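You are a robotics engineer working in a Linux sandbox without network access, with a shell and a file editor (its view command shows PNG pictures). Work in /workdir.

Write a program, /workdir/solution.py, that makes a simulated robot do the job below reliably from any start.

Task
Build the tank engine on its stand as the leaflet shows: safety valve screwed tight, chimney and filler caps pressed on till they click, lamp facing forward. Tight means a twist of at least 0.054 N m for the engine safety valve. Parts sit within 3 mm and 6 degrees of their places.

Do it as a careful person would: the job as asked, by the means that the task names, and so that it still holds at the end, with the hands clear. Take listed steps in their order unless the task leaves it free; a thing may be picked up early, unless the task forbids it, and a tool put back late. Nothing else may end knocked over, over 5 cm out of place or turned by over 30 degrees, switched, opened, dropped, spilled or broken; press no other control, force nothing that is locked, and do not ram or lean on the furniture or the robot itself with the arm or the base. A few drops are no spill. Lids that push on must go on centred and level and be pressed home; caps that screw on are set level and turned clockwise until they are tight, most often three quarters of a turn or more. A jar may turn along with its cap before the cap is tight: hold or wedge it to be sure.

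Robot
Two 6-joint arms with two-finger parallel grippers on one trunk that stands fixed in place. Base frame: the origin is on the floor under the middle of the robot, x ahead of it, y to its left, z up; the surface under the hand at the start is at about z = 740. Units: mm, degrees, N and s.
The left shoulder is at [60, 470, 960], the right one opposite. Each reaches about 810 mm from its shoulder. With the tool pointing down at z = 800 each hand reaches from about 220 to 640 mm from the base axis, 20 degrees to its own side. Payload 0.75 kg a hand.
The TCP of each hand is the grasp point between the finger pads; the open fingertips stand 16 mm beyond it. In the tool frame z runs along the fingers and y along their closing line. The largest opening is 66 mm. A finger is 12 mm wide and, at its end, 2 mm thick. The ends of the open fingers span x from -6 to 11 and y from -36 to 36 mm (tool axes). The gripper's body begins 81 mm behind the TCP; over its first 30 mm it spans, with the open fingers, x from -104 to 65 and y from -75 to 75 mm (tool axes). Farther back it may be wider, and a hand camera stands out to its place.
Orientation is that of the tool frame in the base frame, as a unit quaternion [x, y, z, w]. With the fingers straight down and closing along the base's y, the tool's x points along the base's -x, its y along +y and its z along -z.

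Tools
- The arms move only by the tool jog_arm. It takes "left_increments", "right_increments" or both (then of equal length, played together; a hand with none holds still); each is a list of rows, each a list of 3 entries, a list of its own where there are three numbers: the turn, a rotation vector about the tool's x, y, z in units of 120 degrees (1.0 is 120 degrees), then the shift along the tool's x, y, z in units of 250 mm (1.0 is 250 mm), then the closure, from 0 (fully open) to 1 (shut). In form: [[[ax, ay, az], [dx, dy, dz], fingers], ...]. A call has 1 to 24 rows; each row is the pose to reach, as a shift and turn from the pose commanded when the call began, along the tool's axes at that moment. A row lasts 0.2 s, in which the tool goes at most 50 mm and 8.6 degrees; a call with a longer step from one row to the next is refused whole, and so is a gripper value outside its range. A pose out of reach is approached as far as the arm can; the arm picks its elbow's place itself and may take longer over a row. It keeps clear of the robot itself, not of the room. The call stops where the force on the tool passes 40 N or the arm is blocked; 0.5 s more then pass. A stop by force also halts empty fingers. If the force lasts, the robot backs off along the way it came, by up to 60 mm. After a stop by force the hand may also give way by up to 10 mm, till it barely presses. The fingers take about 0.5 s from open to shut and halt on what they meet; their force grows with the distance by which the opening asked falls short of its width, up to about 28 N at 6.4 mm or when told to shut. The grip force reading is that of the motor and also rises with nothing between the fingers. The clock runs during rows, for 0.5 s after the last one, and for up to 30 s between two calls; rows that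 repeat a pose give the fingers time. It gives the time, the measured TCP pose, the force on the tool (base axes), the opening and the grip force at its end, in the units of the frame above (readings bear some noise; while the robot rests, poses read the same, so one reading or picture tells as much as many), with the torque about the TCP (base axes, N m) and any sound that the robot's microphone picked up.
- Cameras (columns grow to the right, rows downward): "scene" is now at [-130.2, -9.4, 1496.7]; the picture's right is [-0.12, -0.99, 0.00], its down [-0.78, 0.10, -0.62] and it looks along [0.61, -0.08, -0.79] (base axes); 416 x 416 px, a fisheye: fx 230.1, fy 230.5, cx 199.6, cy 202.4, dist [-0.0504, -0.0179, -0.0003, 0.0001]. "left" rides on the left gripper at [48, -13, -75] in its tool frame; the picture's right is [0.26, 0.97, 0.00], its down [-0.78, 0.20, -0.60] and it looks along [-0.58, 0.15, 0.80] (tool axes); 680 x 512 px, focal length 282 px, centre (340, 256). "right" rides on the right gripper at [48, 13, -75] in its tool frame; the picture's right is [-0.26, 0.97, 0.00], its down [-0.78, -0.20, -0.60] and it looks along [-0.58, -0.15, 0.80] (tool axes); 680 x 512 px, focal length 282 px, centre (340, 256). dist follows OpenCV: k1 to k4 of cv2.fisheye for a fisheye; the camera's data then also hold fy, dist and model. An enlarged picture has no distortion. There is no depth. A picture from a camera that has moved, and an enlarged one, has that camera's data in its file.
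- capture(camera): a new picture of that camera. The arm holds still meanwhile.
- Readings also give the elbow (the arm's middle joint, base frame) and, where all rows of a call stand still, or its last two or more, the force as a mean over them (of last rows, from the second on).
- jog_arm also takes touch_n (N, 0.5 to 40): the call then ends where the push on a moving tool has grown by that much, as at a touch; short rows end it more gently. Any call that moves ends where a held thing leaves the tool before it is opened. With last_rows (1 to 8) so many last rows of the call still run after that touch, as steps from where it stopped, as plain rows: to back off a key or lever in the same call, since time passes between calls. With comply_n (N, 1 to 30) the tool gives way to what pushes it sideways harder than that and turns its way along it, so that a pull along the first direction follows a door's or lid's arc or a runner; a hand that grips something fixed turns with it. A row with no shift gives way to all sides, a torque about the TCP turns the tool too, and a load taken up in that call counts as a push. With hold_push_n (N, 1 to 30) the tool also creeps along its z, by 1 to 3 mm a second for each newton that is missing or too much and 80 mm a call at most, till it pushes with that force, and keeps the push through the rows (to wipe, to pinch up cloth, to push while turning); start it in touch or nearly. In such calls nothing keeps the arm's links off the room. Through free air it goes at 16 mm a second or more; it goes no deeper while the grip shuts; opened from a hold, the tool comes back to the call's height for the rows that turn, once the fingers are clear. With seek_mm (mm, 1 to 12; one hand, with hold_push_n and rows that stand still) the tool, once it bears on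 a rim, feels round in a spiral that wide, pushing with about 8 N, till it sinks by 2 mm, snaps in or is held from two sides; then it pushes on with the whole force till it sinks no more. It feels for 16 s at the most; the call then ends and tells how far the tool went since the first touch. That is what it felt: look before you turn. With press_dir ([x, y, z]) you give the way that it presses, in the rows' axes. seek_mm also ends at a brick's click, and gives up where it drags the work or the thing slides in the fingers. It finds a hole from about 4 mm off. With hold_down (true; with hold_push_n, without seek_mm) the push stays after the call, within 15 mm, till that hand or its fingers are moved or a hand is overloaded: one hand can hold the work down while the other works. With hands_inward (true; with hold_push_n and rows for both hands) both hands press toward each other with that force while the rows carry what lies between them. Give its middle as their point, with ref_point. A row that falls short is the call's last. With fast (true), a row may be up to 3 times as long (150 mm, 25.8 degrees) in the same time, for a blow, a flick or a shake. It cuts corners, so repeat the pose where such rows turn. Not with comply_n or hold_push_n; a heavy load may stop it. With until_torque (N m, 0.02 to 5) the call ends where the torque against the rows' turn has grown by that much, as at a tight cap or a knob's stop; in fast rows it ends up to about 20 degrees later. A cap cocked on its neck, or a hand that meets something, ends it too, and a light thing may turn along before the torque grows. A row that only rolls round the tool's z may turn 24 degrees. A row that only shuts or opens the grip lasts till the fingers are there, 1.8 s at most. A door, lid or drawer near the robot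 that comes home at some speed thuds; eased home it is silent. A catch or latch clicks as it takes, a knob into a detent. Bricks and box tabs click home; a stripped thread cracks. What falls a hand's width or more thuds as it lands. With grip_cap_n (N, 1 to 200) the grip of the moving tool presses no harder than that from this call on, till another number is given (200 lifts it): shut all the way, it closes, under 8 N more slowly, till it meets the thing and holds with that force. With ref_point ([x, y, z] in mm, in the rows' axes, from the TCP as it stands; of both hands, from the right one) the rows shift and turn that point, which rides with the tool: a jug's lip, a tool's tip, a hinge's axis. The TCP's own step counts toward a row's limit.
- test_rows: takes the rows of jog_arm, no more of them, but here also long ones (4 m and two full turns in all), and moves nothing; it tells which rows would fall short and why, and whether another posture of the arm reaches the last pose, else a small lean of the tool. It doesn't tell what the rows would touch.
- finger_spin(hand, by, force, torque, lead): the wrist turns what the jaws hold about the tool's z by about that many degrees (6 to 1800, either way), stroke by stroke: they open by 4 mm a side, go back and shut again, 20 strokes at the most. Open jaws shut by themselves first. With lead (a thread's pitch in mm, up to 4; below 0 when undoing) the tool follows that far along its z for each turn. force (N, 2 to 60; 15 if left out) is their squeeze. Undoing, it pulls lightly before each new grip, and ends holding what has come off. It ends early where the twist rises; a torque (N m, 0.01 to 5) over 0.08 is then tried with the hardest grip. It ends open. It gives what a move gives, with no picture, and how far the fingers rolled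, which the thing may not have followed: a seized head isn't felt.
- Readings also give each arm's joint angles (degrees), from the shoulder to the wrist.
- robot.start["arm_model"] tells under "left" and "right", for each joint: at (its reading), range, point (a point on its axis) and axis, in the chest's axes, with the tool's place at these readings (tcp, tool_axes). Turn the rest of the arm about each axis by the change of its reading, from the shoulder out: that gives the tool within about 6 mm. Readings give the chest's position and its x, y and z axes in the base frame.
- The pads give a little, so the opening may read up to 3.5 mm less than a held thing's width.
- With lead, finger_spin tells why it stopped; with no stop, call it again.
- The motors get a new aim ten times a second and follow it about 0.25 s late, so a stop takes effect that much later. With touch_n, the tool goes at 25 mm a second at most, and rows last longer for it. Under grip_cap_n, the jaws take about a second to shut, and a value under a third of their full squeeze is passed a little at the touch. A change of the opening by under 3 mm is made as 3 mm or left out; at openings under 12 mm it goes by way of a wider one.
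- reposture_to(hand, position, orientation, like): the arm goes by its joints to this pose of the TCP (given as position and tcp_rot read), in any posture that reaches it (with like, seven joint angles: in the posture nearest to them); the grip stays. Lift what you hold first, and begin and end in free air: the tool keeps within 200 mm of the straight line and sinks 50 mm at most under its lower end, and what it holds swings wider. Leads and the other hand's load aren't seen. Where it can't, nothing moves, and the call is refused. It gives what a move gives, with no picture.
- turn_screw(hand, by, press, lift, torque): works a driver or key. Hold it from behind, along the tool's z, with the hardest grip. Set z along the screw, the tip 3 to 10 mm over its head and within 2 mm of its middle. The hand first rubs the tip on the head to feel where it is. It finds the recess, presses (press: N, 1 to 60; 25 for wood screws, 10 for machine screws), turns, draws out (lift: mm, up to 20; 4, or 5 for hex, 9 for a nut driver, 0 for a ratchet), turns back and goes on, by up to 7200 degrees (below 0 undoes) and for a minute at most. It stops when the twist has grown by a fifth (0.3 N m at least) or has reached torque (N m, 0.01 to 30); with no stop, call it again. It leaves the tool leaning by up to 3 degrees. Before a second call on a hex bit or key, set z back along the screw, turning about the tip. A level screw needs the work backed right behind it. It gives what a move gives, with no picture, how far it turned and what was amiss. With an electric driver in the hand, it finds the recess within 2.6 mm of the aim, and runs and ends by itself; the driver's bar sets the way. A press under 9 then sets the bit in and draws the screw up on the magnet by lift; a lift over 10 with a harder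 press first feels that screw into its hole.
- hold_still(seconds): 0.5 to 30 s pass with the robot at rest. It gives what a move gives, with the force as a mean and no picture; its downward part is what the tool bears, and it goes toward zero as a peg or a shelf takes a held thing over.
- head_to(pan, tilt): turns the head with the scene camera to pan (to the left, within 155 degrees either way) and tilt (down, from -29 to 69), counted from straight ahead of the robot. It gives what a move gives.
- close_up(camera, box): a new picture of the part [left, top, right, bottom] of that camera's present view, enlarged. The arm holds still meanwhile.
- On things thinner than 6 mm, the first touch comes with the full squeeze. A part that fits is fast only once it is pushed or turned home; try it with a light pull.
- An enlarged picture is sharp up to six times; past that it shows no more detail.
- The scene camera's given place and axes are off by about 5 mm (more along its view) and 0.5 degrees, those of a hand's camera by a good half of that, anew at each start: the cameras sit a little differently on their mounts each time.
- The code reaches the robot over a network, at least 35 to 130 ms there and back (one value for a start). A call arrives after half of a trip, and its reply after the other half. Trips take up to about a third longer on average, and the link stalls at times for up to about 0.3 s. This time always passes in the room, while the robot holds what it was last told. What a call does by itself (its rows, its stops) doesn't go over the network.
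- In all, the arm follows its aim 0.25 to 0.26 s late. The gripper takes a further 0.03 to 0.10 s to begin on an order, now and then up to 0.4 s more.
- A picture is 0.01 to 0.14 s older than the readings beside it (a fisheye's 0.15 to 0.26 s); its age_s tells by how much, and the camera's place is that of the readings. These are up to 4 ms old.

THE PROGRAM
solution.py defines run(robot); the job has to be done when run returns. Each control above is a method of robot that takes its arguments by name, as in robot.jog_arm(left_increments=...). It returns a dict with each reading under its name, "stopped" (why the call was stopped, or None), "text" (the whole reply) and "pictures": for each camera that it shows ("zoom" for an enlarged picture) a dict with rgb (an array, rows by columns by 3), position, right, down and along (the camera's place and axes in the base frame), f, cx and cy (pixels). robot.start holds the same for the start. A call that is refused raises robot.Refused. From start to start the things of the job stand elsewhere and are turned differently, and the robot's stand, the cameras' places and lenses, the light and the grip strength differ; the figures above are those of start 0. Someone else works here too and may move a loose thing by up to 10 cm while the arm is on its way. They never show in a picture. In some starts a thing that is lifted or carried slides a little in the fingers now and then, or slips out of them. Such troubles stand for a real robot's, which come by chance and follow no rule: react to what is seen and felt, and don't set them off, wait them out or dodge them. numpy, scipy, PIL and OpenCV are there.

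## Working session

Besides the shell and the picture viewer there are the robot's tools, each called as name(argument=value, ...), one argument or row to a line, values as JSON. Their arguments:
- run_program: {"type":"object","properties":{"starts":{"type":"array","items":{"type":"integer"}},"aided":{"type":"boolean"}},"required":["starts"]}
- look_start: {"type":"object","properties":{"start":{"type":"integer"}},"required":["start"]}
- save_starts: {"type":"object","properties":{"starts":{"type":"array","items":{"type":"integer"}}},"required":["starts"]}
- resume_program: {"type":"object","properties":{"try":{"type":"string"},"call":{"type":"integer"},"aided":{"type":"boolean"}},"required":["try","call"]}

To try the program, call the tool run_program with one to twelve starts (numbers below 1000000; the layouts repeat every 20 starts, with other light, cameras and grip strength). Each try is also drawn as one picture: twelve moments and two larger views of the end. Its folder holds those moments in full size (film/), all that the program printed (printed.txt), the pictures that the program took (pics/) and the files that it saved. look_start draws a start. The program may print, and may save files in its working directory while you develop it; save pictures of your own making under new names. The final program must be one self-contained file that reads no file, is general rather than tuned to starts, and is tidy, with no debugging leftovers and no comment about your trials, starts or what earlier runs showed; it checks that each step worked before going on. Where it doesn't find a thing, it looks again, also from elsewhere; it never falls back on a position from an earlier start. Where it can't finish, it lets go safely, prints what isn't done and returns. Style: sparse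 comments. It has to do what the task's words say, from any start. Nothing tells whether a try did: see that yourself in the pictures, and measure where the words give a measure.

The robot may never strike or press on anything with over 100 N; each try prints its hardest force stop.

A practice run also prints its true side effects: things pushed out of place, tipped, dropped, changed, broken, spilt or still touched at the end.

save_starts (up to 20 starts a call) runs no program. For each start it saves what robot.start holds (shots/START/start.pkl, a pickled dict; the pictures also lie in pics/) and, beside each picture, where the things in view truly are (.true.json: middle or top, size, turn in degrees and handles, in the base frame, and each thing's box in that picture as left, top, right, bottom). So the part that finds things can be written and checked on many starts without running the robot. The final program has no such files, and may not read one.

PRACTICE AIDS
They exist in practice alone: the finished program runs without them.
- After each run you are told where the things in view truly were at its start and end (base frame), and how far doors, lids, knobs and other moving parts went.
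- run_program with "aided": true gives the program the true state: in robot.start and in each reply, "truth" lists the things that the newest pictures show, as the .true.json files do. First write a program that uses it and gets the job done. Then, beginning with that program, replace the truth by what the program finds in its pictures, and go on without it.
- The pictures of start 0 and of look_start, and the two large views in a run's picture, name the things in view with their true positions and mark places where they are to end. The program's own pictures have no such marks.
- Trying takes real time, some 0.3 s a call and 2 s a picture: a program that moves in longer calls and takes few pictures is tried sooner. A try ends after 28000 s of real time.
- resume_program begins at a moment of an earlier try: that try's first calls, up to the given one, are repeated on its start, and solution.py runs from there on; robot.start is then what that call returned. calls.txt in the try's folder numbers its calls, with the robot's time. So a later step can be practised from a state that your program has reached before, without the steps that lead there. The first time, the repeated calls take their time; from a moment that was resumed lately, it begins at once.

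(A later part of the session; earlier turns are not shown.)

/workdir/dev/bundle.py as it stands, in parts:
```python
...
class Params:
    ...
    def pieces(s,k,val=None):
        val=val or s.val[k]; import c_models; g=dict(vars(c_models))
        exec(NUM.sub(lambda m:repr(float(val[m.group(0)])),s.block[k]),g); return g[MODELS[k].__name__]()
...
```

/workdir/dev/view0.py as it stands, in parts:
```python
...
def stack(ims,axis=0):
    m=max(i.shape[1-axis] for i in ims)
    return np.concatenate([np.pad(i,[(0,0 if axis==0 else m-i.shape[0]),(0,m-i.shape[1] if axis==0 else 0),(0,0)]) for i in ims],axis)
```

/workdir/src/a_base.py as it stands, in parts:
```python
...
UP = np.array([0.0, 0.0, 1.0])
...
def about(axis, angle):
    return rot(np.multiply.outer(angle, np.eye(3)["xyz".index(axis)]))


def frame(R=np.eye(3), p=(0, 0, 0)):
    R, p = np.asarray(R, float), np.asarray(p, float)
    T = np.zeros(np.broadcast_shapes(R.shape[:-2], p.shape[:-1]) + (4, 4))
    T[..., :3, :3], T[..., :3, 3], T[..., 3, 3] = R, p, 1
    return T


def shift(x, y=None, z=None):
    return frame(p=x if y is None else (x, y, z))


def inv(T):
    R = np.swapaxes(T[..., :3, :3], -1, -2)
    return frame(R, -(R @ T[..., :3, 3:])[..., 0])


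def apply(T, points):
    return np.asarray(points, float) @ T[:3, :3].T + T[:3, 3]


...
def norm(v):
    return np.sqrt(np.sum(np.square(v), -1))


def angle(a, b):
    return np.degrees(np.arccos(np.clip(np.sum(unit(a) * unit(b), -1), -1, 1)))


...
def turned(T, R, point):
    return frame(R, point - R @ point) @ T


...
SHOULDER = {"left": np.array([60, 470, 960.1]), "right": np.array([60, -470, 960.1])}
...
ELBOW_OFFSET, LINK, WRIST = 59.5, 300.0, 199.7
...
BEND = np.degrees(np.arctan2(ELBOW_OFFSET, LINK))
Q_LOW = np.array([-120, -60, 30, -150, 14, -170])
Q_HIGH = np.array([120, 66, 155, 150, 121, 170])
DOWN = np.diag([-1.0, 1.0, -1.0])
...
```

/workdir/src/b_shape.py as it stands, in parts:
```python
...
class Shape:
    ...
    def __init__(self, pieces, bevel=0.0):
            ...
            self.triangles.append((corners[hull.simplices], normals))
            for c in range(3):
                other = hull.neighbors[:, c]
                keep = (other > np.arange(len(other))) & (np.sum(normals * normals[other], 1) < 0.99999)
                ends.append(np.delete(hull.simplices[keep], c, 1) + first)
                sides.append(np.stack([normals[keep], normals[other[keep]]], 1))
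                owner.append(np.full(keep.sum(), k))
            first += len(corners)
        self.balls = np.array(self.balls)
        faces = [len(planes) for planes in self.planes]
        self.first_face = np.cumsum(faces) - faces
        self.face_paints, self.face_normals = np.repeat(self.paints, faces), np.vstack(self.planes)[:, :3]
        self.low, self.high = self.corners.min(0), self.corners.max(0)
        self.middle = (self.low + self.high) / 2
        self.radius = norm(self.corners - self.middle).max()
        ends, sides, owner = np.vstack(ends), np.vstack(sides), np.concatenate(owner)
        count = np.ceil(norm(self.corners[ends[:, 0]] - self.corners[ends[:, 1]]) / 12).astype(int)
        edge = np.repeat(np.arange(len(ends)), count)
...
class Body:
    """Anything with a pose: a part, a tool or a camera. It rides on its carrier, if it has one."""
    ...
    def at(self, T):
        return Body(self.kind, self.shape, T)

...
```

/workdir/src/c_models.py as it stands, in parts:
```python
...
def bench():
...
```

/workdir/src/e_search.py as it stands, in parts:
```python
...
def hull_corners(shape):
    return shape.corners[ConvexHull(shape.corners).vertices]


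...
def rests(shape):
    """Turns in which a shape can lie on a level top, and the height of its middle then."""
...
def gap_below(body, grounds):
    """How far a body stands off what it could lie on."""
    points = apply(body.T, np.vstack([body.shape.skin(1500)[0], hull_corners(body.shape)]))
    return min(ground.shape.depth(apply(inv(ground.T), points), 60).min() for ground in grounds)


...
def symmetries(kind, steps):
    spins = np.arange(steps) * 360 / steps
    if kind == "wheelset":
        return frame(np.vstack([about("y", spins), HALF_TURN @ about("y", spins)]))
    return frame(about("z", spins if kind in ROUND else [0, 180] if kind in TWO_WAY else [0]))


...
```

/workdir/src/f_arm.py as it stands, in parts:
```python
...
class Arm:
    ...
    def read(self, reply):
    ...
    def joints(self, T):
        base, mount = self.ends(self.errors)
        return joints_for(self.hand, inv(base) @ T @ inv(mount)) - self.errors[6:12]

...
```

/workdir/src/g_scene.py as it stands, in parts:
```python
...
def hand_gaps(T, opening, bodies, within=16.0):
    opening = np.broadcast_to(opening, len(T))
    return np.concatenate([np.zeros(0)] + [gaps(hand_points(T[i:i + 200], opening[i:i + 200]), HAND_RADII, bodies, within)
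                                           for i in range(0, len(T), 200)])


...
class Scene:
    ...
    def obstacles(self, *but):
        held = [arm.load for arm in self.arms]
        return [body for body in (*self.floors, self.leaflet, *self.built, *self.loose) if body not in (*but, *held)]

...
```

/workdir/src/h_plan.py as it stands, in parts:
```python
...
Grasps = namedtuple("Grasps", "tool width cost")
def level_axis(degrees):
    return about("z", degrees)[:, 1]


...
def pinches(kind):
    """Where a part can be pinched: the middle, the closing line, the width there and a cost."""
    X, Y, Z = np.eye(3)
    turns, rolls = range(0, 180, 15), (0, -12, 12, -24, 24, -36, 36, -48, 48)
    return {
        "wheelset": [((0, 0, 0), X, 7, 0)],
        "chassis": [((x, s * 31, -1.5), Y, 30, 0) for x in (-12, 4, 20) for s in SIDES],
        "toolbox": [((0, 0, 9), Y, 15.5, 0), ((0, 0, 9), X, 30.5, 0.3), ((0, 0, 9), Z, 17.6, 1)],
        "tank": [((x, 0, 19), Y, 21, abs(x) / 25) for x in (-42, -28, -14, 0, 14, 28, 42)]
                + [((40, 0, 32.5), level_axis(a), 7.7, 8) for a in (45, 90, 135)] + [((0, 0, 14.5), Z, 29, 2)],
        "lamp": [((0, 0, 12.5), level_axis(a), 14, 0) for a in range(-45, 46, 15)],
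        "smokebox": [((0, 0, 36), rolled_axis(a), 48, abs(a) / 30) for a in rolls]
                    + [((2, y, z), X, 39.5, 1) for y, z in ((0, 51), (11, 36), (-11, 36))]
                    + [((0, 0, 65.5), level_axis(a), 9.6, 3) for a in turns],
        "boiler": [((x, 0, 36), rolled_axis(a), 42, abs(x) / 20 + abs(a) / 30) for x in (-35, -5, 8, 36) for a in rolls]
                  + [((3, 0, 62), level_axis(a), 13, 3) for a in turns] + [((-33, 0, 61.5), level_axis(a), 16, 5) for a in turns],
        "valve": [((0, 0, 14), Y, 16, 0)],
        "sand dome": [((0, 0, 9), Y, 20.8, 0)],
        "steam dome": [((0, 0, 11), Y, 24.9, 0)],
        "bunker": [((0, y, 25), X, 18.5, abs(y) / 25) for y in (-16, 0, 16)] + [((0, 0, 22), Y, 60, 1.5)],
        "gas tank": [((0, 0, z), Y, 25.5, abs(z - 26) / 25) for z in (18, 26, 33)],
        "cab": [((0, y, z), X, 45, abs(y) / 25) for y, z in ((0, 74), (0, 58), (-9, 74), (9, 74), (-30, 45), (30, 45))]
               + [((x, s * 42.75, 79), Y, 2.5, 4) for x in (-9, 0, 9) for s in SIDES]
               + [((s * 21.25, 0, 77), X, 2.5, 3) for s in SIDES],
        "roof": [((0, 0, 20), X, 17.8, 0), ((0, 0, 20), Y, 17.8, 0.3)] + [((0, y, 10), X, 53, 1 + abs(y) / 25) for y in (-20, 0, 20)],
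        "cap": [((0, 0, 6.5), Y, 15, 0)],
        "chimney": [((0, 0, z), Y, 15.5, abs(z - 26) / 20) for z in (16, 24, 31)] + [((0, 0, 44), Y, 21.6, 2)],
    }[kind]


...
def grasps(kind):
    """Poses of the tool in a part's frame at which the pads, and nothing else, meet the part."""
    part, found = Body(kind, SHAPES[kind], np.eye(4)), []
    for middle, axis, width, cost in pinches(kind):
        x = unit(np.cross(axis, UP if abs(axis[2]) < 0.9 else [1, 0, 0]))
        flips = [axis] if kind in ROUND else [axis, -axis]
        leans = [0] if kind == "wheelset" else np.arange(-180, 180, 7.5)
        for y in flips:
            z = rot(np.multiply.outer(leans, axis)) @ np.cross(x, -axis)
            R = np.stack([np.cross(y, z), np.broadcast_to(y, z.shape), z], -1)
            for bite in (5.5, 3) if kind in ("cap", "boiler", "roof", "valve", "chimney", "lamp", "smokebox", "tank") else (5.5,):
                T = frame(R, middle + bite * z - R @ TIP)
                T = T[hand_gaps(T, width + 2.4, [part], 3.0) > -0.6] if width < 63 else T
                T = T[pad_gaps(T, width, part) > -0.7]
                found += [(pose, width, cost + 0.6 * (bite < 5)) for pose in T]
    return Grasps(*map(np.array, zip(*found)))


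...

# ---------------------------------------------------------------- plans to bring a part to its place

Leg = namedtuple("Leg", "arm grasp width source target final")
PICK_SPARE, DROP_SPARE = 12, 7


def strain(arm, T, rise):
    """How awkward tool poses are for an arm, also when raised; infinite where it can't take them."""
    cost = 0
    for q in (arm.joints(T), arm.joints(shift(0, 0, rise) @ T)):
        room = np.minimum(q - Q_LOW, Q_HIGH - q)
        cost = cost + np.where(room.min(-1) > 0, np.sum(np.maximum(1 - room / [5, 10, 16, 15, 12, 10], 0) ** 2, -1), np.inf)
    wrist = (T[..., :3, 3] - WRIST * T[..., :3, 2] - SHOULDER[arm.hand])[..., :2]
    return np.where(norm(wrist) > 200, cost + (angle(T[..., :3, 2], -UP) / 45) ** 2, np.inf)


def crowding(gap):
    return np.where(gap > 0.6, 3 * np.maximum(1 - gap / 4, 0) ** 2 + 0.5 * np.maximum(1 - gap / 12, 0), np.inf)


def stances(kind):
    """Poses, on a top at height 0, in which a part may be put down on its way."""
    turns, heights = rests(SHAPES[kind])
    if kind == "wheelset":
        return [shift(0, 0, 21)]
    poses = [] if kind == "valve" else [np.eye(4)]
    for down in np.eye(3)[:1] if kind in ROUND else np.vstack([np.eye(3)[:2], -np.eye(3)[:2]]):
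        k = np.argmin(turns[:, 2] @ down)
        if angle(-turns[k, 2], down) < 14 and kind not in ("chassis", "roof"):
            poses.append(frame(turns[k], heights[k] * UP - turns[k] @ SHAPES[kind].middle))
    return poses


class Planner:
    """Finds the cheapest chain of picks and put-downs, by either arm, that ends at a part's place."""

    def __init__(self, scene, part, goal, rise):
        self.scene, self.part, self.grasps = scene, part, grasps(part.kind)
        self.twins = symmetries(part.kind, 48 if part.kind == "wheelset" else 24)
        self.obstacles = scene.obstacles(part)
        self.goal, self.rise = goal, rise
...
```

```bash
cd /workdir; ls runs/020_start1/pics | tr '\n' ' '; python3 - <<'E'
import re
s=open('src/h_plan.py').read()
head=s[:s.index('# ---------------------------------------------------------------- plans to bring')]
head=head.replace("""        leans = [0] if kind == "wheelset" else np.arange(-180, 180, 7.5)
""","""        leans = np.arange(-15, 16, 7.5) if kind == "wheelset" else np.arange(-180, 180, 7.5)
""")
head=head.replace("""        "cap": [((0, 0, 6.5), Y, 15, 0)],""","""        "cap": [((0, 0, 6.5), Y, 15, 0), ((0, 0, 8.5), Y, 15, 0.6)],""")
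head=head.replace("""        "valve": [((0, 0, 14), Y, 16, 0)],""","""        "valve": [((0, 0, 14), Y, 16, 0), ((0, 0, 18), Y, 16, 0.3), ((0, 0, 8.5), UP, 30.6, 2)],""")
head=head.replace("""        "lamp": [((0, 0, 12.5), level_axis(a), 14, 0) for a in range(-45, 46, 15)],""","""        "lamp": [((0, 0, 13), level_axis(a), 14, 0) for a in range(-45, 46, 15)] + [((1, 0, 13), X, 16.2, 1)],""")
open('src/h_plan.py','w').write(head+'''# ---------------------------------------------------------------- plans to bring a part to its place

Leg = namedtuple("Leg", "cost arm grasp width spare source target final")
PICK_SPARE, DROP_SPARE, REGRASP = 11, 5, 4
HAVENS = np.array([(340, 0), (400, 130), (400, -130), (420, 330), (420, -330), (560, 260), (560, -260)])
CELL = 4


def strain(arm, T, rise):
    """How awkward tool poses are for an arm, also when raised; infinite where it can't take them."""
    cost = (angle(T[..., :3, 2], -UP) / 45) ** 2 + (angle(T[..., :3, :3] @ arm.camera.local[:3, 2], -UP) / 70) ** 2
    for q in (arm.joints(T), arm.joints(shift(0, 0, rise) @ T)):
        room = np.minimum(q - Q_LOW, Q_HIGH - q)
        cost = cost + np.where(room.min(-1) > 0, np.sum(np.maximum(1 - room / [5, 10, 16, 15, 12, 10], 0) ** 2, -1), np.inf)
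    wrist = (T[..., :3, 3] - WRIST * T[..., :3, 2] - SHOULDER[arm.hand])[..., :2]
    return np.where(norm(wrist) > 200, cost, np.inf)


def crowding(gap):
    return np.where(gap > 0.3, 3 * np.maximum(1 - gap / 4, 0) ** 2 + 0.5 * np.maximum(1 - gap / 12, 0), np.inf)


def stances(kind):
    """Poses, on a top at height 0, in which a part may be put down on its way."""
    turns, heights = rests(SHAPES[kind])
    if kind == "wheelset":
        return [shift(0, 0, 21)]
    poses = [] if kind == "valve" else [shift(0, 0, -SHAPES[kind].low[2])]
    for down in np.eye(3)[:1] if kind in ROUND else np.vstack([np.eye(3)[:2], -np.eye(3)[:2]]):
        k = np.argmin(turns[:, 2] @ down)
        if angle(-turns[k, 2], down) < 14 and kind not in ("chassis", "roof", "cap"):
            poses.append(frame(turns[k], heights[k] * UP - turns[k] @ SHAPES[kind].middle))
    return poses


def floor_plan(scene, obstacles):
    """Cells of the board and the table, with their distance from any thing and from any edge."""
    low, size = np.array([-620, -200]), (110, 310)
    taken, edges = np.zeros(size, np.uint8), np.ones(size, np.uint8)

    def outline(corners):
        return cv2.convexHull(np.int32(np.round((corners[:, :2] - low) / CELL)))

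    for body in obstacles:
        corners = apply(inv(scene.bench.T) @ body.T, body.shape.corners)
        if body.kind in ("table", "board"):
            cv2.polylines(edges, [outline(corners)], True, 0)
        else:
            for piece in np.split(corners, body.shape.first_corner[1:]):
                cv2.fillConvexPoly(taken, outline(piece), 1)
    x, y = np.meshgrid(low[0] + CELL * np.arange(size[1]), low[1] + CELL * np.arange(size[0]))
    level = np.where((np.abs(x) < 380) & (np.abs(y - 45) < 155), 0, -9)
    return np.stack([x, y, level], -1), [CELL * cv2.distanceTransform(free, cv2.DIST_L2, 5) for free in (1 - taken, edges)]


class Planner:
    """Finds the cheapest chain of picks and put-downs, by either arm, that ends at a part's seat.

    Ghosts are the parts that will be on the engine by the time this one is due."""

    def __init__(self, scene, part, seat, rise, ghosts=(), ignored=()):
        self.scene, self.part, self.seat, self.rise = scene, part, seat, rise
        self.twins = symmetries(part.kind, 48 if part.kind == "wheelset" else 24)
        self.obstacles, self.ghosts = scene.obstacles(part, *ignored), list(ghosts)
        self.holder = next((arm for arm in scene.arms if arm.load is part), None)
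        self.grasps = grasps(part.kind)
        if self.holder:
            held = inv(part.local)[None], [self.holder.width], [np.inf]
            self.grasps = Grasps(*map(np.concatenate, zip(self.grasps, held)))

    def holds(self, pose, spare, rise, obstacles, wanted=True):
        """For each arm and grasp: the least cost of it on the part at a pose, and the twin of that pose that gives it."""
        tool, width, _ = self.grasps
        poses = pose @ self.twins
        T = poses[None] @ tool[:, None]
        steep = (T[..., 2, 2] < -0.25) & np.reshape(wanted, (-1, 1))
        cost = np.full((2,) + steep.shape, np.inf)
        for k, arm in enumerate(self.scene.arms):
            cost[k, steep] = strain(arm, T[steep], rise)
        able = np.isfinite(cost).any(0)
        cost[:, able] += crowding(hand_gaps(T[able], np.minimum(width + spare, OPEN)[np.nonzero(able)[0]], obstacles, 12.0))
        return cost.min(2), poses[cost.argmin(2)]

    def picks(self, obstacles, shunned=()):
        """For each arm and grasp: the least cost of picking the part up, the pose that it's taken for, and the spare opening.

        Where no good grasp is in reach, the pads may twist a light part into one."""
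        part, found = self.part, []
        tries = [(0, PICK_SPARE, 0), (0, 5, 1.5)] + [(s * a, PICK_SPARE + a / 3, 2 + a / 8) for a in (12, 24, 36) for s in SIDES]
        for twist, spare, toll in tries[:2 if part.kind == "chassis" else None]:
            if found and min(cost.min() for cost, *_ in found) < toll + 1.5:
                break
            cost, poses = self.holds(turned(part.T, about("z", twist), part.middle), spare, 15, obstacles)
            k, g = np.nonzero(np.isfinite(cost))
            T = poses[k, g] @ self.grasps.tool[g]
            if twist:
                cost[k, g] += crowding(hand_gaps(T, np.minimum(self.grasps.width[g] + spare, OPEN), [part], 4.0))
            for arm, failed in shunned:
                cost[k, g] += 5 * (k == self.scene.arms.index(arm)) * (np.sum(T[:, :3, :3] * failed[:3, :3], (1, 2)) > 2.9)
            found.append((cost + toll + self.grasps.cost, poses, np.full(cost.shape, spare)))
        costs, poses, spares = map(np.array, zip(*found))
        best = (costs.argmin(0), *np.indices(costs.shape[1:]))
        return costs[best], poses[best], spares[best]

    def stages(self):
        """Poses for putting the part down, with the cost of each arm and grasp there, heeding only the top below."""
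        scene, (tool, width, _) = self.scene, self.grasps
        floor = Body("board", SHAPES["board"], np.eye(4))
        cells, (room, inland) = floor_plan(scene, self.obstacles + self.ghosts)
        places = apply(scene.bench.T, cells)
        remote = norm(places[None, ..., :2] - HAVENS[:, None, None])
        for stance in stances(self.part.kind):
            upright = self.part.kind in ROUND and stance[2, 2] > 0.99
            local = (stance @ self.twins)[None] @ tool[:, None]
            cost = np.full(local.shape[:2], np.inf)
            steep = local[..., 2, 2] < -0.5
            cost[steep] = crowding(hand_gaps(local[steep], np.minimum(width + PICK_SPARE, OPEN)[np.nonzero(steep)[0]], [floor], 12.0))
            g, s = np.nonzero(np.isfinite(cost))
            for yaw in frame(about("z", np.arange(0, 1 if upright else 360, 20))) if len(g) else ():
                foot = np.round(apply(yaw @ stance, hull_corners(self.part.shape))[:, :2] / CELL).astype(np.int32)
                middle = np.abs(foot).max()
                kernel = cv2.fillConvexPoly(np.zeros((2 * middle + 1,) * 2, np.uint8), cv2.convexHull(foot + middle), 1)
                clear, level = (cv2.erode(x, kernel, borderValue=0) for x in (room, inland))
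                worth = np.where((clear > 10) & (level > 6), np.minimum(clear, 55) + np.minimum(level, 20), -np.inf) - 0.25 * remote
                for k in {np.argmax(w) for w in worth if np.isfinite(w.max())}:
                    pose = scene.bench.T @ shift(cells.reshape(-1, 3)[k]) @ yaw
                    costs = np.full((2, len(tool)), np.inf)
                    for row, arm in zip(costs, scene.arms):
                        np.minimum.at(row, g, strain(arm, pose @ local[g, s], 15) + cost[g, s])
                    yield pose @ stance, costs + max(1 - clear.ravel()[k] / 40, 0)

    def first_leg(self, shunned=(), early=False):
        """What to do next with the part, or None; early, it only goes to where it can be fetched from later."""
        scene, grasp, later = self.scene, self.grasps, self.obstacles + self.ghosts
        if self.holder:
            first = np.full((2, len(grasp.tool)), np.inf)
            first[scene.arms.index(self.holder), -1] = 0
            sources, spares = np.broadcast_to(self.part.T, first.shape + (4, 4)), np.full(first.shape, PICK_SPARE)
        else:
            first, sources, spares = self.picks(self.obstacles, shunned)

        def leg(entry, targets, rest, final):
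            k, g = np.unravel_index((first + entry).argmin(), first.shape)
            return Leg(first[k, g] + entry[k, g] + rest, scene.arms[k], grasp.tool[g], grasp.width[g], spares[k, g],
                       sources[k, g], targets[k, g], final)

        last, targets = self.holds(self.seat, DROP_SPARE, self.rise, later)
        best = leg(last, targets, np.inf if early else 0, True)
        stages = list(self.stages()) if best.cost > (20 if self.holder else 9) and np.isfinite(first).any() else []
        costs, checked = np.array([cost for _, cost in stages]), {}
        for _ in range(25 if stages else 0):
            onward = last
            for _ in range(3):
                rest = (costs + grasp.cost + onward).min((1, 2)) + REGRASP
                onward = np.minimum(last, (costs + rest[:, None, None]).min(0))
            total = (first + costs).min((1, 2)) + rest
            i = total.argmin()
            if not total[i] < best.cost:
                break
            if i in checked:
                best = leg(costs[i], checked[i], rest[i], False)
                break
            costs[i], checked[i] = self.holds(stages[i][0], PICK_SPARE, 15, later, np.isfinite(costs[i]).any(0))
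        return best if np.isfinite(best.cost) else None
''')
s=open('src/b_shape.py').read()
s=s.replace("""        self.balls = np.array(self.balls)
        faces""","""        self.balls, self.first_corner = np.array(self.balls), np.cumsum([0] + [len(corners) for corners, _ in pieces[:-1]])
        faces""")
open('src/b_shape.py','w').write(s)
E
cat > dev/plan.py <<'E'
import sys; sys.path.insert(0,'/workdir/dev')
from reg import *
from h_plan import *
SE=[("wheelset",(45,0,-26)),("wheelset",(-45,0,-26)),("chassis",(0,0,0)),("toolbox",(83,36,0)),("tank",(.5,-34.5,0)),("tank",(.5,34.5,0)),
("lamp",(111,0,0)),("smokebox",(79,0,0)),("boiler",(3,0,0)),("valve",(-30,0,65.5)),("sand dome",(40,0,58)),("steam dome",(6,0,58)),
("bunker",(-110.5,0,0)),("gas tank",(-77.5,0,0)),("cab",(-77.5,0,0)),("roof",(-77.5,0,77.8)),("cap",(40.5,-34.5,32)),("cap",(40.5,34.5,32)),("chimney",(79,0,61))]
class Fake: pass
def mkscene(s):
    r=Fake(); r.start=pickle.load(open(f'/workdir/shots/{s}/start.pkl','rb')); S=Scene(r)
    R=pickle.load(open(f'/workdir/dev/reg/{s}.pkl','rb')); B=[Body(k,SHAPES[k],T) for k,T in R['B']]
    S.bench=B[0]; S.table=Body('table',SHAPES['table'],S.bench.T); S.floors=[S.table]+[Body(k,SHAPES[k],S.bench.T) for k in('board','fixtures')]
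    S.leaflet=Body('leaflet',SHAPES['leaflet'],S.bench.T@frame(about('z',-90),[0,-210,-9])); S.loose=B[1:]
    for b in S.loose: b.T=shift(0,0,-np.clip(gap_below(b,[S.bench,S.table]),-5,5))@b.T
    return S
def desc(leg): return '%s%.0f/%.0f/%.0f'%(leg.arm.hand[0].upper(),leg.cost,angle((leg.source@leg.grasp)[:3,2],-UP),angle((leg.target@leg.grasp)[:3,2],-UP))
if __name__=='__main__':
  t0=time.process_time(); print({k:len(grasps(k).tool) for k in KIT},time.process_time()-t0)
  for s in map(int,sys.argv[1:]):
    S=mkscene(s); msg=''; t0=time.process_time(); G=[Body(k,SHAPES[k],S.bench.T@shift(0,0,61)@shift(*p)) for k,p in SE]
    todo=list(S.loose); parts=[]
    for g in G:
        p=next((b for b in todo if b.kind==g.kind),None); parts.append(p)
        if p: todo.remove(p)
    for i,p in list(enumerate(parts))[::-1]:
        if p is None or i<3 or apply(inv(S.bench.T),p.middle)[1]>-30: continue
        pl=Planner(S,p,G[i].T,25,G[:i],parts[:i]); c=pl.picks(pl.obstacles+pl.ghosts)[0].min()
        if c>5 and c>pl.picks(pl.obstacles)[0].min()+1.5:
            leg=Planner(S,p,G[i].T,25,G[:i]).first_leg(early=True); msg+=' [%s %.0f %s]'%(p.kind,c,desc(leg) if leg else 'STUCK')
            if leg: p.T=leg.target
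    for part,g in zip(parts,G):
        k=g.kind
        if not part: S.built.append(g); continue
        m=''
        for n in range(5):
            leg=Planner(S,part,g.T,25).first_leg()
            if not leg: m+='FAIL'; break
            part.T=leg.target; m+=desc(leg)+','
            if leg.final: break
        if not leg or n or leg.cost>7: msg+=' '+k+':'+m
        part.T=g.T; S.loose.remove(part); S.built.append(part)
    print(s,S.bench.T[:2,3].round(),'%.0fs'%(time.process_time()-t0),msg,flush=True)
E
(timeout 570 python3 dev/plan.py $(seq 0 9) > /tmp/p1 2>&1 & timeout 570 python3 dev/plan.py $(seq 10 19) > /tmp/p2 2>&1; wait); cat /tmp/p1 /tmp/p2
```

```text
000_left.json 000_left.png 000_right.json 000_right.png 000_scene.json 000_scene.png 004_scene.json 004_scene.png 005_zoom.json 005_zoom.png 006_zoom.json 006_zoom.png 007_zoom.json 007_zoom.png 008_zoom.json 008_zoom.png 009_zoom.json 009_zoom.png 010_zoom.json 010_zoom.png 011_zoom.json 011_zoom.png 012_zoom.json 012_zoom.png 013_zoom.json 013_zoom.png 014_zoom.json 014_zoom.png 017_left.json 017_left.png 019_left.json 019_left.png 021_left.json 021_left.png 025_right.json 025_right.png 027_right.json 027_right.png 030_right.json 030_right.png 034_left.json 034_left.png 036_left.json 036_left.png 078_left.json 078_left.png 082_left.json 082_left.png 084_left.json 084_left.png 106_left.json 106_left.png {'chassis': 250, 'cab': 706, 'boiler': 3863, 'tank': 1408, 'roof': 664, 'smokebox': 1748, 'bunker': 384, 'gas tank': 144, 'wheelset': 10, 'chimney': 312, 'steam dome': 48, 'toolbox': 288, 'sand dome': 48, 'valve': 288, 'lamp': 1196, 'cap': 192} 3.416259209
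0 [ 530. -180.] 15s  [chimney inf R11/28/29] [smokebox 6 R7/38/38] [lamp inf STUCK] tank:L5/15/15,R0/8/8, tank:L5/23/22,R0/8/8, lamp:FAIL boiler:L7/20/25,R2/8/8, valve:FAIL gas tank:R10/32/60,R1/8/8,
1 [530. -80.] 8s  [cap inf R9/23/22] wheelset:L6/7/15,R2/31/8, tank:L5/7/8,R1/30/30, lamp:R6/0/0,L1/22/23, smokebox:L8/30/30,R2/25/25, boiler:L8/53/52, valve:FAIL cap:FAIL
2 [530.  20.] 4s  toolbox:R7/0/0,L1/0/0, tank:L7/8/8,L3/38/38, lamp:FAIL valve:FAIL gas tank:R11/30/31,R5/45/45, cap:FAIL
3 [530. -30.] 6s  [chimney inf STUCK] [lamp inf L9/37/37] chassis:R5/17/8,R0/15/15, tank:L7/7/8,R3/45/45, smokebox:L7/25/25,L1/23/23, valve:FAIL sand dome:R8/69/60, cap:FAIL cap:L7/38/38, chimney:FAIL
4 [ 480. -130.] 6s  [chimney inf R8/35/52] wheelset:L5/7/8,R0/8/8, lamp:FAIL smokebox:L18/43/40,R4/50/30, boiler:L9/47/52, valve:FAIL
5 [480.  70.] 6s  toolbox:R7/0/0,L1/0/0, lamp:R6/15/15,L1/8/8, boiler:FAIL sand dome:R12/33/8,L6/63/30, cap:L7/23/22, chimney:R12/42/9,L4/25/68,
6 [480.  20.] 10s  [cap inf R18/37/38] [gas tank inf R5/22/22] toolbox:R13/29/60,L1/0/0, lamp:R6/22/22,L1/8/8, smokebox:L16/25/25,L8/50/30,L0/8/8, valve:FAIL cap:R14/15/15,L6/15/15,
7 [530.  20.] 8s  [smokebox 13 L15/45/45] toolbox:R11/69/15,L1/0/0, lamp:R6/8/8,L1/8/8, boiler:L8/15/8,L3/30/30, cap:FAIL
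8 [480. -30.] 5s  [valve 6 STUCK] [smokebox 7 L7/38/38] valve:L7/38/38, cap:FAIL
9 [530. -80.] 9s  [chimney inf R13/41/11] [lamp inf L11/45/45] wheelset:L5/5/15,R1/21/15, tank:L5/7/8,R1/30/30, boiler:L21/37/38,R2/15/15, valve:FAIL cap:FAIL cap:FAIL
{'chassis': 250, 'cab': 706, 'boiler': 3863, 'tank': 1408, 'roof': 664, 'smokebox': 1748, 'bunker': 384, 'gas tank': 144, 'wheelset': 10, 'chimney': 312, 'steam dome': 48, 'toolbox': 288, 'sand dome': 48, 'valve': 288, 'lamp': 1196, 'cap': 192} 3.3881457189999997
10 [480. -30.] 8s  [chimney inf R10/23/60] [cap inf STUCK] lamp:R7/38/38,L1/8/8, valve:FAIL cap:FAIL
11 [530.  20.] 3s  [valve 6 STUCK] toolbox:R7/0/0,L1/0/0, lamp:R6/7/8,L1/8/8, valve:FAIL chimney:R7/33/75,
12 [530.  20.] 7s  [valve 12 STUCK] toolbox:R7/0/0,L1/0/0, tank:L7/8/8,L3/38/38, smokebox:L8/38/38,L0/15/15, valve:FAIL cap:FAIL
13 [480.  70.] 10s  [chimney inf L16/42/15] [lamp inf L6/7/8] toolbox:R7/0/0,L1/0/0, smokebox:L8/20/25,L3/51/32, cap:FAIL
14 [ 530. -180.] 10s  [chimney inf R12/31/16] [cap inf R11/23/60] tank:L5/10/15,R0/8/8, lamp:FAIL smokebox:FAIL boiler:L8/27/25,R2/8/8, valve:FAIL
15 [480. -30.] 4s  [lamp inf L9/37/38] valve:FAIL cap:FAIL
16 [530. -80.] 11s  wheelset:L5/5/15,R1/21/15, tank:L6/7/8,R1/30/30, lamp:R12/45/45,L1/22/23, boiler:L7/10/15,R2/15/15, valve:FAIL cab:FAIL cap:FAIL chimney:FAIL
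17 [530. -80.] 9s  [cap inf STUCK] wheelset:L5/7/8,R1/21/15, tank:L6/8/8,R1/30/30, tank:L5/8/8,R0/8/8, smokebox:L14/45/45,L2/25/25, boiler:L7/6/0,R2/15/15, valve:FAIL cap:FAIL
18 [ 480. -130.] 11s  [cap inf R10/37/38] wheelset:L5/28/0,R0/8/8, tank:L5/8/8,R0/8/8, tank:L5/7/8,R0/8/8, smokebox:L8/32/32,R0/15/15, boiler:L7/15/14,R2/8/8, chimney:R12/25/23,L4/32/60,
19 [480.  70.] 6s  [valve inf STUCK] toolbox:R7/0/0,L1/0/0, lamp:R6/8/8,L1/8/8, valve:FAIL cab:R7/53/38, cap:R9/8/8,L3/8/8, chimney:R8/26/75,
```

```bash
cd /workdir; cat > dev/plan2.py <<'E'
from plan import *
kind=sys.argv[1]
for s in map(int,sys.argv[2:]):
    S=mkscene(s); G=[Body(k,SHAPES[k],S.bench.T@shift(0,0,61)@shift(*p)) for k,p in SE]
    i=[g.kind for g in G].index(kind)
    for p in [b for b in S.loose if b.kind==kind][:1]:
        pl=Planner(S,p,G[i].T,25,G[:i]); f=lambda c:'%s %.1f'%(np.isfinite(c).sum(1),c.min())
        st=list(pl.stages())
        print(s,S.bench.T[:2,3].round(),p.middle.round(),'ax',p.T[:3,2].round(1),'gap %.1f'%gap_below(p,[S.bench,S.table]),'none',f(pl.picks([])[0]),'floor',f(pl.picks(S.floors)[0]),'all',f(pl.picks(pl.obstacles)[0]),'ghost',f(pl.picks(pl.obstacles+pl.ghosts)[0]),'goal',f(pl.holds(G[i].T,DROP_SPARE,25,pl.obstacles+pl.ghosts)[0]),len(st),flush=True)
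E
cd dev; timeout 550 python3 plan2.py valve $(seq 0 19)
```

```text
0 [ 530. -180.] [666.  91. 748.] ax [-0.3  1.   0. ] gap 0.0 none [21  0] 2.8 floor [0 0] inf all [0 0] inf ghost [0 0] inf goal [ 0 84] 0.2 0
1 [530. -80.] [654. 125. 748.] ax [ 0.1 -1.  -0. ] gap 0.0 none [79  0] 1.3 floor [0 0] inf all [0 0] inf ghost [0 0] inf goal [32 80] 0.2 0
2 [530.  20.] [653. 316. 748.] ax [-0.1 -1.  -0. ] gap 0.0 none [200   0] 0.5 floor [96  0] 3.9 all [0 0] inf ghost [0 0] inf goal [56 60] 0.5 0
3 [530. -30.] [570. 153. 758.] ax [-0.4 -0.9  0.1] gap 0.0 none [160   0] 0.4 floor [78  0] 1.3 all [63  0] 1.3 ghost [49  0] 1.3 goal [48 72] 0.3 0
4 [ 480. -130.] [ 609. -256.  749.] ax [ 0.4  0.9 -0.1] gap 0.0 none [  0 200] 0.3 floor [  0 137] 1.7 all [  0 137] 1.7 ghost [ 0 88] 1.7 goal [29 84] 0.2 0
5 [480.  70.] [603. 296. 751.] ax [-0.9  0.1  0.5] gap 0.1 none [76  0] 0.3 floor [45  0] 1.3 all [45  0] 1.3 ghost [45  0] 1.3 goal [76 58] 0.2 0
6 [480.  20.] [615. -15. 748.] ax [0.4 0.9 0. ] gap 0.0 none [0 7] 5.1 floor [0 0] inf all [0 0] inf ghost [0 0] inf goal [64 72] 0.3 0
7 [530.  20.] [542. 217. 757.] ax [-0.9  0.5  0.1] gap 0.0 none [184   0] 0.2 floor [133   0] 1.1 all [133   0] 1.1 ghost [133   0] 1.1 goal [56 60] 0.5 0
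8 [480. -30.] [559.  60. 771.] ax [-0.  0.  1.] gap -1.8 none [72 31] 0.3 floor [54 14] 0.3 all [54  0] 0.3 ghost [6 0] 6.5 goal [56 80] 0.2 0
9 [530. -80.] [581. 278. 757.] ax [ 0.7 -0.7  0. ] gap 0.0 none [192   0] 0.2 floor [136   0] 1.5 all [136   0] 1.5 ghost [136   0] 1.5 goal [32 80] 0.2 0
10 [480. -30.] [599. 181. 750.] ax [ 1.  -0.2 -0.2] gap -1.2 none [73  0] 0.3 floor [25  0] 1.8 all [4 0] 3.1 ghost [4 0] 3.1 goal [56 80] 0.2 0
11 [530.  20.] [665. 179. 748.] ax [ 0.9 -0.4  0. ] gap 0.0 none [48  0] 1.0 floor [8 0] 3.2 all [4 0] 6.1 ghost [4 0] 6.1 goal [56 60] 0.5 0
12 [530.  20.] [609. 146. 757.] ax [ 0.8  0.6 -0. ] gap 0.0 none [184   0] 0.6 floor [111   0] 3.8 all [110   0] 3.8 ghost [0 0] inf goal [56 60] 0.5 0
13 [480.  70.] [535. 461. 750.] ax [ 0.1  1.  -0.2] gap 0.0 none [256   0] 0.2 floor [144   0] 0.9 all [115   0] 0.9 ghost [115   0] 0.9 goal [76 58] 0.2 0
14 [ 530. -180.] [564. 123. 757.] ax [ 1.   0.2 -0. ] gap 0.0 none [194   0] 0.3 floor [120   0] 1.9 all [20  0] 1.9 ghost [20  0] 1.9 goal [ 0 84] 0.2 0
15 [480. -30.] [571. 142. 757.] ax [ 1.  -0.3  0. ] gap 0.0 none [128   0] 0.3 floor [70  0] 2.1 all [22  0] 2.1 ghost [8 0] 2.3 goal [56 80] 0.2 0
16 [530. -80.] [ 622. -219.  757.] ax [1. 0. 0.] gap 0.0 none [  0 168] 0.3 floor [  0 121] 1.6 all [  0 121] 1.6 ghost [  0 106] 1.6 goal [32 80] 0.2 0
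17 [530. -80.] [669.  84. 748.] ax [1.  0.1 0. ] gap 0.0 none [52  0] 10.9 floor [0 0] inf all [0 0] inf ghost [0 0] inf goal [32 80] 0.2 0
18 [ 480. -130.] [ 617. -248.  749.] ax [-0.9 -0.5  0.1] gap 0.0 none [ 0 76] 0.4 floor [ 0 37] 1.5 all [ 0 36] 1.5 ghost [ 0 30] 1.6 goal [29 84] 0.2 0
19 [480.  70.] [609.  84. 749.] ax [-0.8  0.6  0.1] gap 0.0 none [48  0] 0.9 floor [3 0] 4.1 all [3 0] 4.1 ghost [0 0] inf goal [76 58] 0.2 0
```

```bash
cd /workdir; python3 - <<'E'
s=open('src/h_plan.py').read()
s=s.replace("""    for down in np.eye(3)[:1] if kind in ROUND else np.vstack([np.eye(3)[:2], -np.eye(3)[:2]]):
        k = np.argmin(turns[:, 2] @ down)
        if angle(-turns[k, 2], down) < 14 and kind not in ("chassis", "roof", "cap"):
            poses.append(frame(turns[k], heights[k] * UP - turns[k] @ SHAPES[kind].middle))
    return poses
""","""    ups = turns[np.argmin(np.abs(turns[:, 2, 2])), 2:] if kind in ROUND else np.vstack([np.eye(3)[:2], -np.eye(3)[:2]])
    for up in () if kind in ("chassis", "roof") else ups:
        k = np.argmax(turns[:, 2] @ up)
        if angle(turns[k, 2], up) < 16:
            poses.append(frame(turns[k], heights[k] * UP - turns[k] @ SHAPES[kind].middle))
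    return poses
""")
s=s.replace("""((0, 0, 8.5), Y, 15, 0.6)],""","""((0, 0, 8.5), Y, 15, 0.6), ((0, 0, 6.1), Z, 12.3, 2)],""")
s=s.replace("((0, 0, 8.5), UP, 30.6, 2)","((0, 0, 8.5), Z, 30.6, 2)")
s=s.replace("""+ [((1, 0, 13), X, 16.2, 1)],""","""+ [((1, 0, 13), X, 16.2, 1), ((0, 0, 12.5), Z, 25, 2)],""")
s=s.replace("""[((0, 0, 44), Y, 21.6, 2)],""","""[((0, 0, 44), Y, 21.6, 2), ((0, 0, 24), Z, 48, 3)],""")
s=s.replace("""        leans = np.arange(-15, 16, 7.5) if kind == "wheelset" else np.arange(-180, 180, 7.5)
""","""        leans = np.arange(-180, 180, 7.5)
        if kind == "wheelset" or kind in ROUND and axis[2]:
            leans = leans[np.abs(leans) < (16 if kind == "wheelset" else 6)]
""")
s=s.replace("flips = [axis] if kind in ROUND else [axis, -axis]","flips = [axis] if kind in ROUND and not axis[2] else [axis, -axis]")
s=s.replace("""self.twins = symmetries(part.kind, 48 if part.kind == "wheelset" else 24)""","""self.twins = symmetries(part.kind, 48)""")
s=s.replace("room / [5, 10, 16, 15, 12, 10]","room / [5, 10, 16, 15, 12, 10]")
open('src/h_plan.py','w').write(s)
s=open('src/a_base.py').read()
s=s.replace("Q_HIGH = np.array([120, 66, 155","Q_HIGH = np.array([120, 69, 155").replace("Q_LOW = np.array([-120, -60, 30,","Q_LOW = np.array([-120, -60, 26,")
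open('src/a_base.py','w').write(s)
E
(timeout 570 python3 dev/plan.py $(seq 0 9) > /tmp/p1 2>&1 & timeout 570 python3 dev/plan.py $(seq 10 19) > /tmp/p2 2>&1; wait); cat /tmp/p1 /tmp/p2
```

```text
{'chassis': 250, 'cab': 706, 'boiler': 3863, 'tank': 1408, 'roof': 664, 'smokebox': 1748, 'bunker': 384, 'gas tank': 144, 'wheelset': 10, 'chimney': 316, 'steam dome': 48, 'toolbox': 288, 'sand dome': 48, 'valve': 196, 'lamp': 1388, 'cap': 196} 3.36229787
0 [ 530. -180.] 24s  [chimney inf R10/19/29] [lamp inf R8/30/30] tank:L5/15/15,R0/8/8, tank:L5/15/15,R0/8/8, smokebox:R10/30/30,R0/15/15, boiler:L7/20/25,R2/8/8, valve:L23/37/38,R5/30/60, gas tank:R9/30/60,R1/8/8,
1 [530. -80.] 17s  [cap inf R9/23/22] wheelset:L6/7/15,R1/27/15, tank:L5/7/8,R1/30/30, lamp:R6/0/0,L1/22/22, smokebox:L7/30/30,R1/25/25, valve:L16/39/8,R5/30/60, cap:FAIL
2 [530.  20.] 12s  toolbox:R7/0/0,L1/0/0, tank:L7/8/8,L2/45/45, lamp:FAIL valve:L13/10/8,L5/30/60, gas tank:R10/30/30,R5/45/45, cap:FAIL
3 [530. -30.] 19s  [lamp inf L9/37/37] tank:L8/45/45, smokebox:L6/25/25,L1/22/23, valve:FAIL sand dome:R8/69/60, cap:FAIL chimney:R12/40/36,R4/32/60,
4 [ 480. -130.] 12s  [smokebox 9 L18/43/40] wheelset:L5/7/8,R0/8/8, lamp:FAIL boiler:L9/47/52, valve:FAIL chimney:R7/30/68,
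5 [480.  70.] 11s  toolbox:R7/0/0,L1/0/0, lamp:R6/7/8,L1/8/8, boiler:FAIL sand dome:R11/33/6,L5/63/30, chimney:R11/35/6,L4/32/60,
6 [480.  20.] 16s  [cap inf R15/37/38] [gas tank inf R5/15/15] toolbox:R13/29/60,L1/0/0, lamp:R6/22/22,L1/8/8, smokebox:L14/25/25,L8/50/30,L0/8/8, valve:FAIL cap:R12/15/15,L5/15/15,
7 [530.  20.] 7s  [smokebox 9 L14/45/45] toolbox:R11/69/15,L1/0/0, lamp:R6/8/8,L1/8/8, cap:FAIL
8 [480. -30.] 6s  [smokebox 6 L6/38/38] cap:FAIL
9 [530. -80.] 18s  [chimney inf R12/34/3] [lamp inf L10/45/45] wheelset:L5/5/15,R1/21/15, tank:L5/8/8,R1/30/30, boiler:L19/45/46,R2/15/15, valve:L10/8/7,R5/30/60, cap:FAIL cap:FAIL
{'chassis': 250, 'cab': 706, 'boiler': 3863, 'tank': 1408, 'roof': 664, 'smokebox': 1748, 'bunker': 384, 'gas tank': 144, 'wheelset': 10, 'chimney': 316, 'steam dome': 48, 'toolbox': 288, 'sand dome': 48, 'valve': 196, 'lamp': 1388, 'cap': 196} 3.31264307
10 [480. -30.] 21s  [chimney inf R9/36/45] [cap inf STUCK] lamp:R7/30/30,L1/8/8, valve:L11/11/22,L5/30/60, cap:FAIL
11 [530.  20.] 8s  toolbox:R7/0/0,L1/0/0, lamp:R6/7/8,L1/8/8, valve:L15/31/30,L5/30/60,
12 [530.  20.] 8s  [valve 5 L12/23/22] toolbox:R7/0/0,L1/0/0, tank:L7/8/8,L2/45/45, smokebox:L8/30/30,L0/15/15, cap:FAIL
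13 [480.  70.] 18s  [chimney inf L12/28/14] [cap inf STUCK] [lamp inf L6/7/8] toolbox:R7/0/0,L1/0/0, smokebox:L8/12/17,L3/58/23, cap:FAIL
14 [ 530. -180.] 21s  [chimney inf R11/31/21] [cap inf R11/15/23] [smokebox inf R12/50/50] tank:L5/10/15,R0/8/8, lamp:FAIL boiler:L8/27/25,R2/8/8, valve:L10/15/15,R5/23/68,
15 [480. -30.] 10s  [lamp inf L8/37/38] valve:L10/15/15,L5/30/60, cap:FAIL
16 [530. -80.] 21s  wheelset:L5/5/15,R1/21/15, tank:L6/7/8,R1/30/30, lamp:R9/45/45,L1/22/22, boiler:L7/10/15,R2/15/15, valve:R11/9/7,R5/30/60, cab:FAIL cap:FAIL chimney:FAIL
17 [530. -80.] 13s  [cap inf STUCK] [valve 12 L25/48/45] wheelset:L5/7/8,R1/21/15, tank:L6/8/8,R1/30/30, tank:L5/8/8,R0/8/8, smokebox:L10/37/38,R1/25/25, boiler:L9/51/45, cap:FAIL
18 [ 480. -130.] 25s  [cap inf R10/37/38] tank:L5/8/8,R0/8/8, tank:L5/7/8,R0/8/8, smokebox:L8/32/32,R0/8/8, boiler:L7/15/14,R2/8/8, chimney:R11/25/21,R4/32/60,
19 [480.  70.] 14s  [valve inf L15/27/30] toolbox:R7/0/0,L1/0/0, lamp:R6/8/8,L1/8/8, cab:R7/53/38, cap:R9/7/8,L2/0/0,
```

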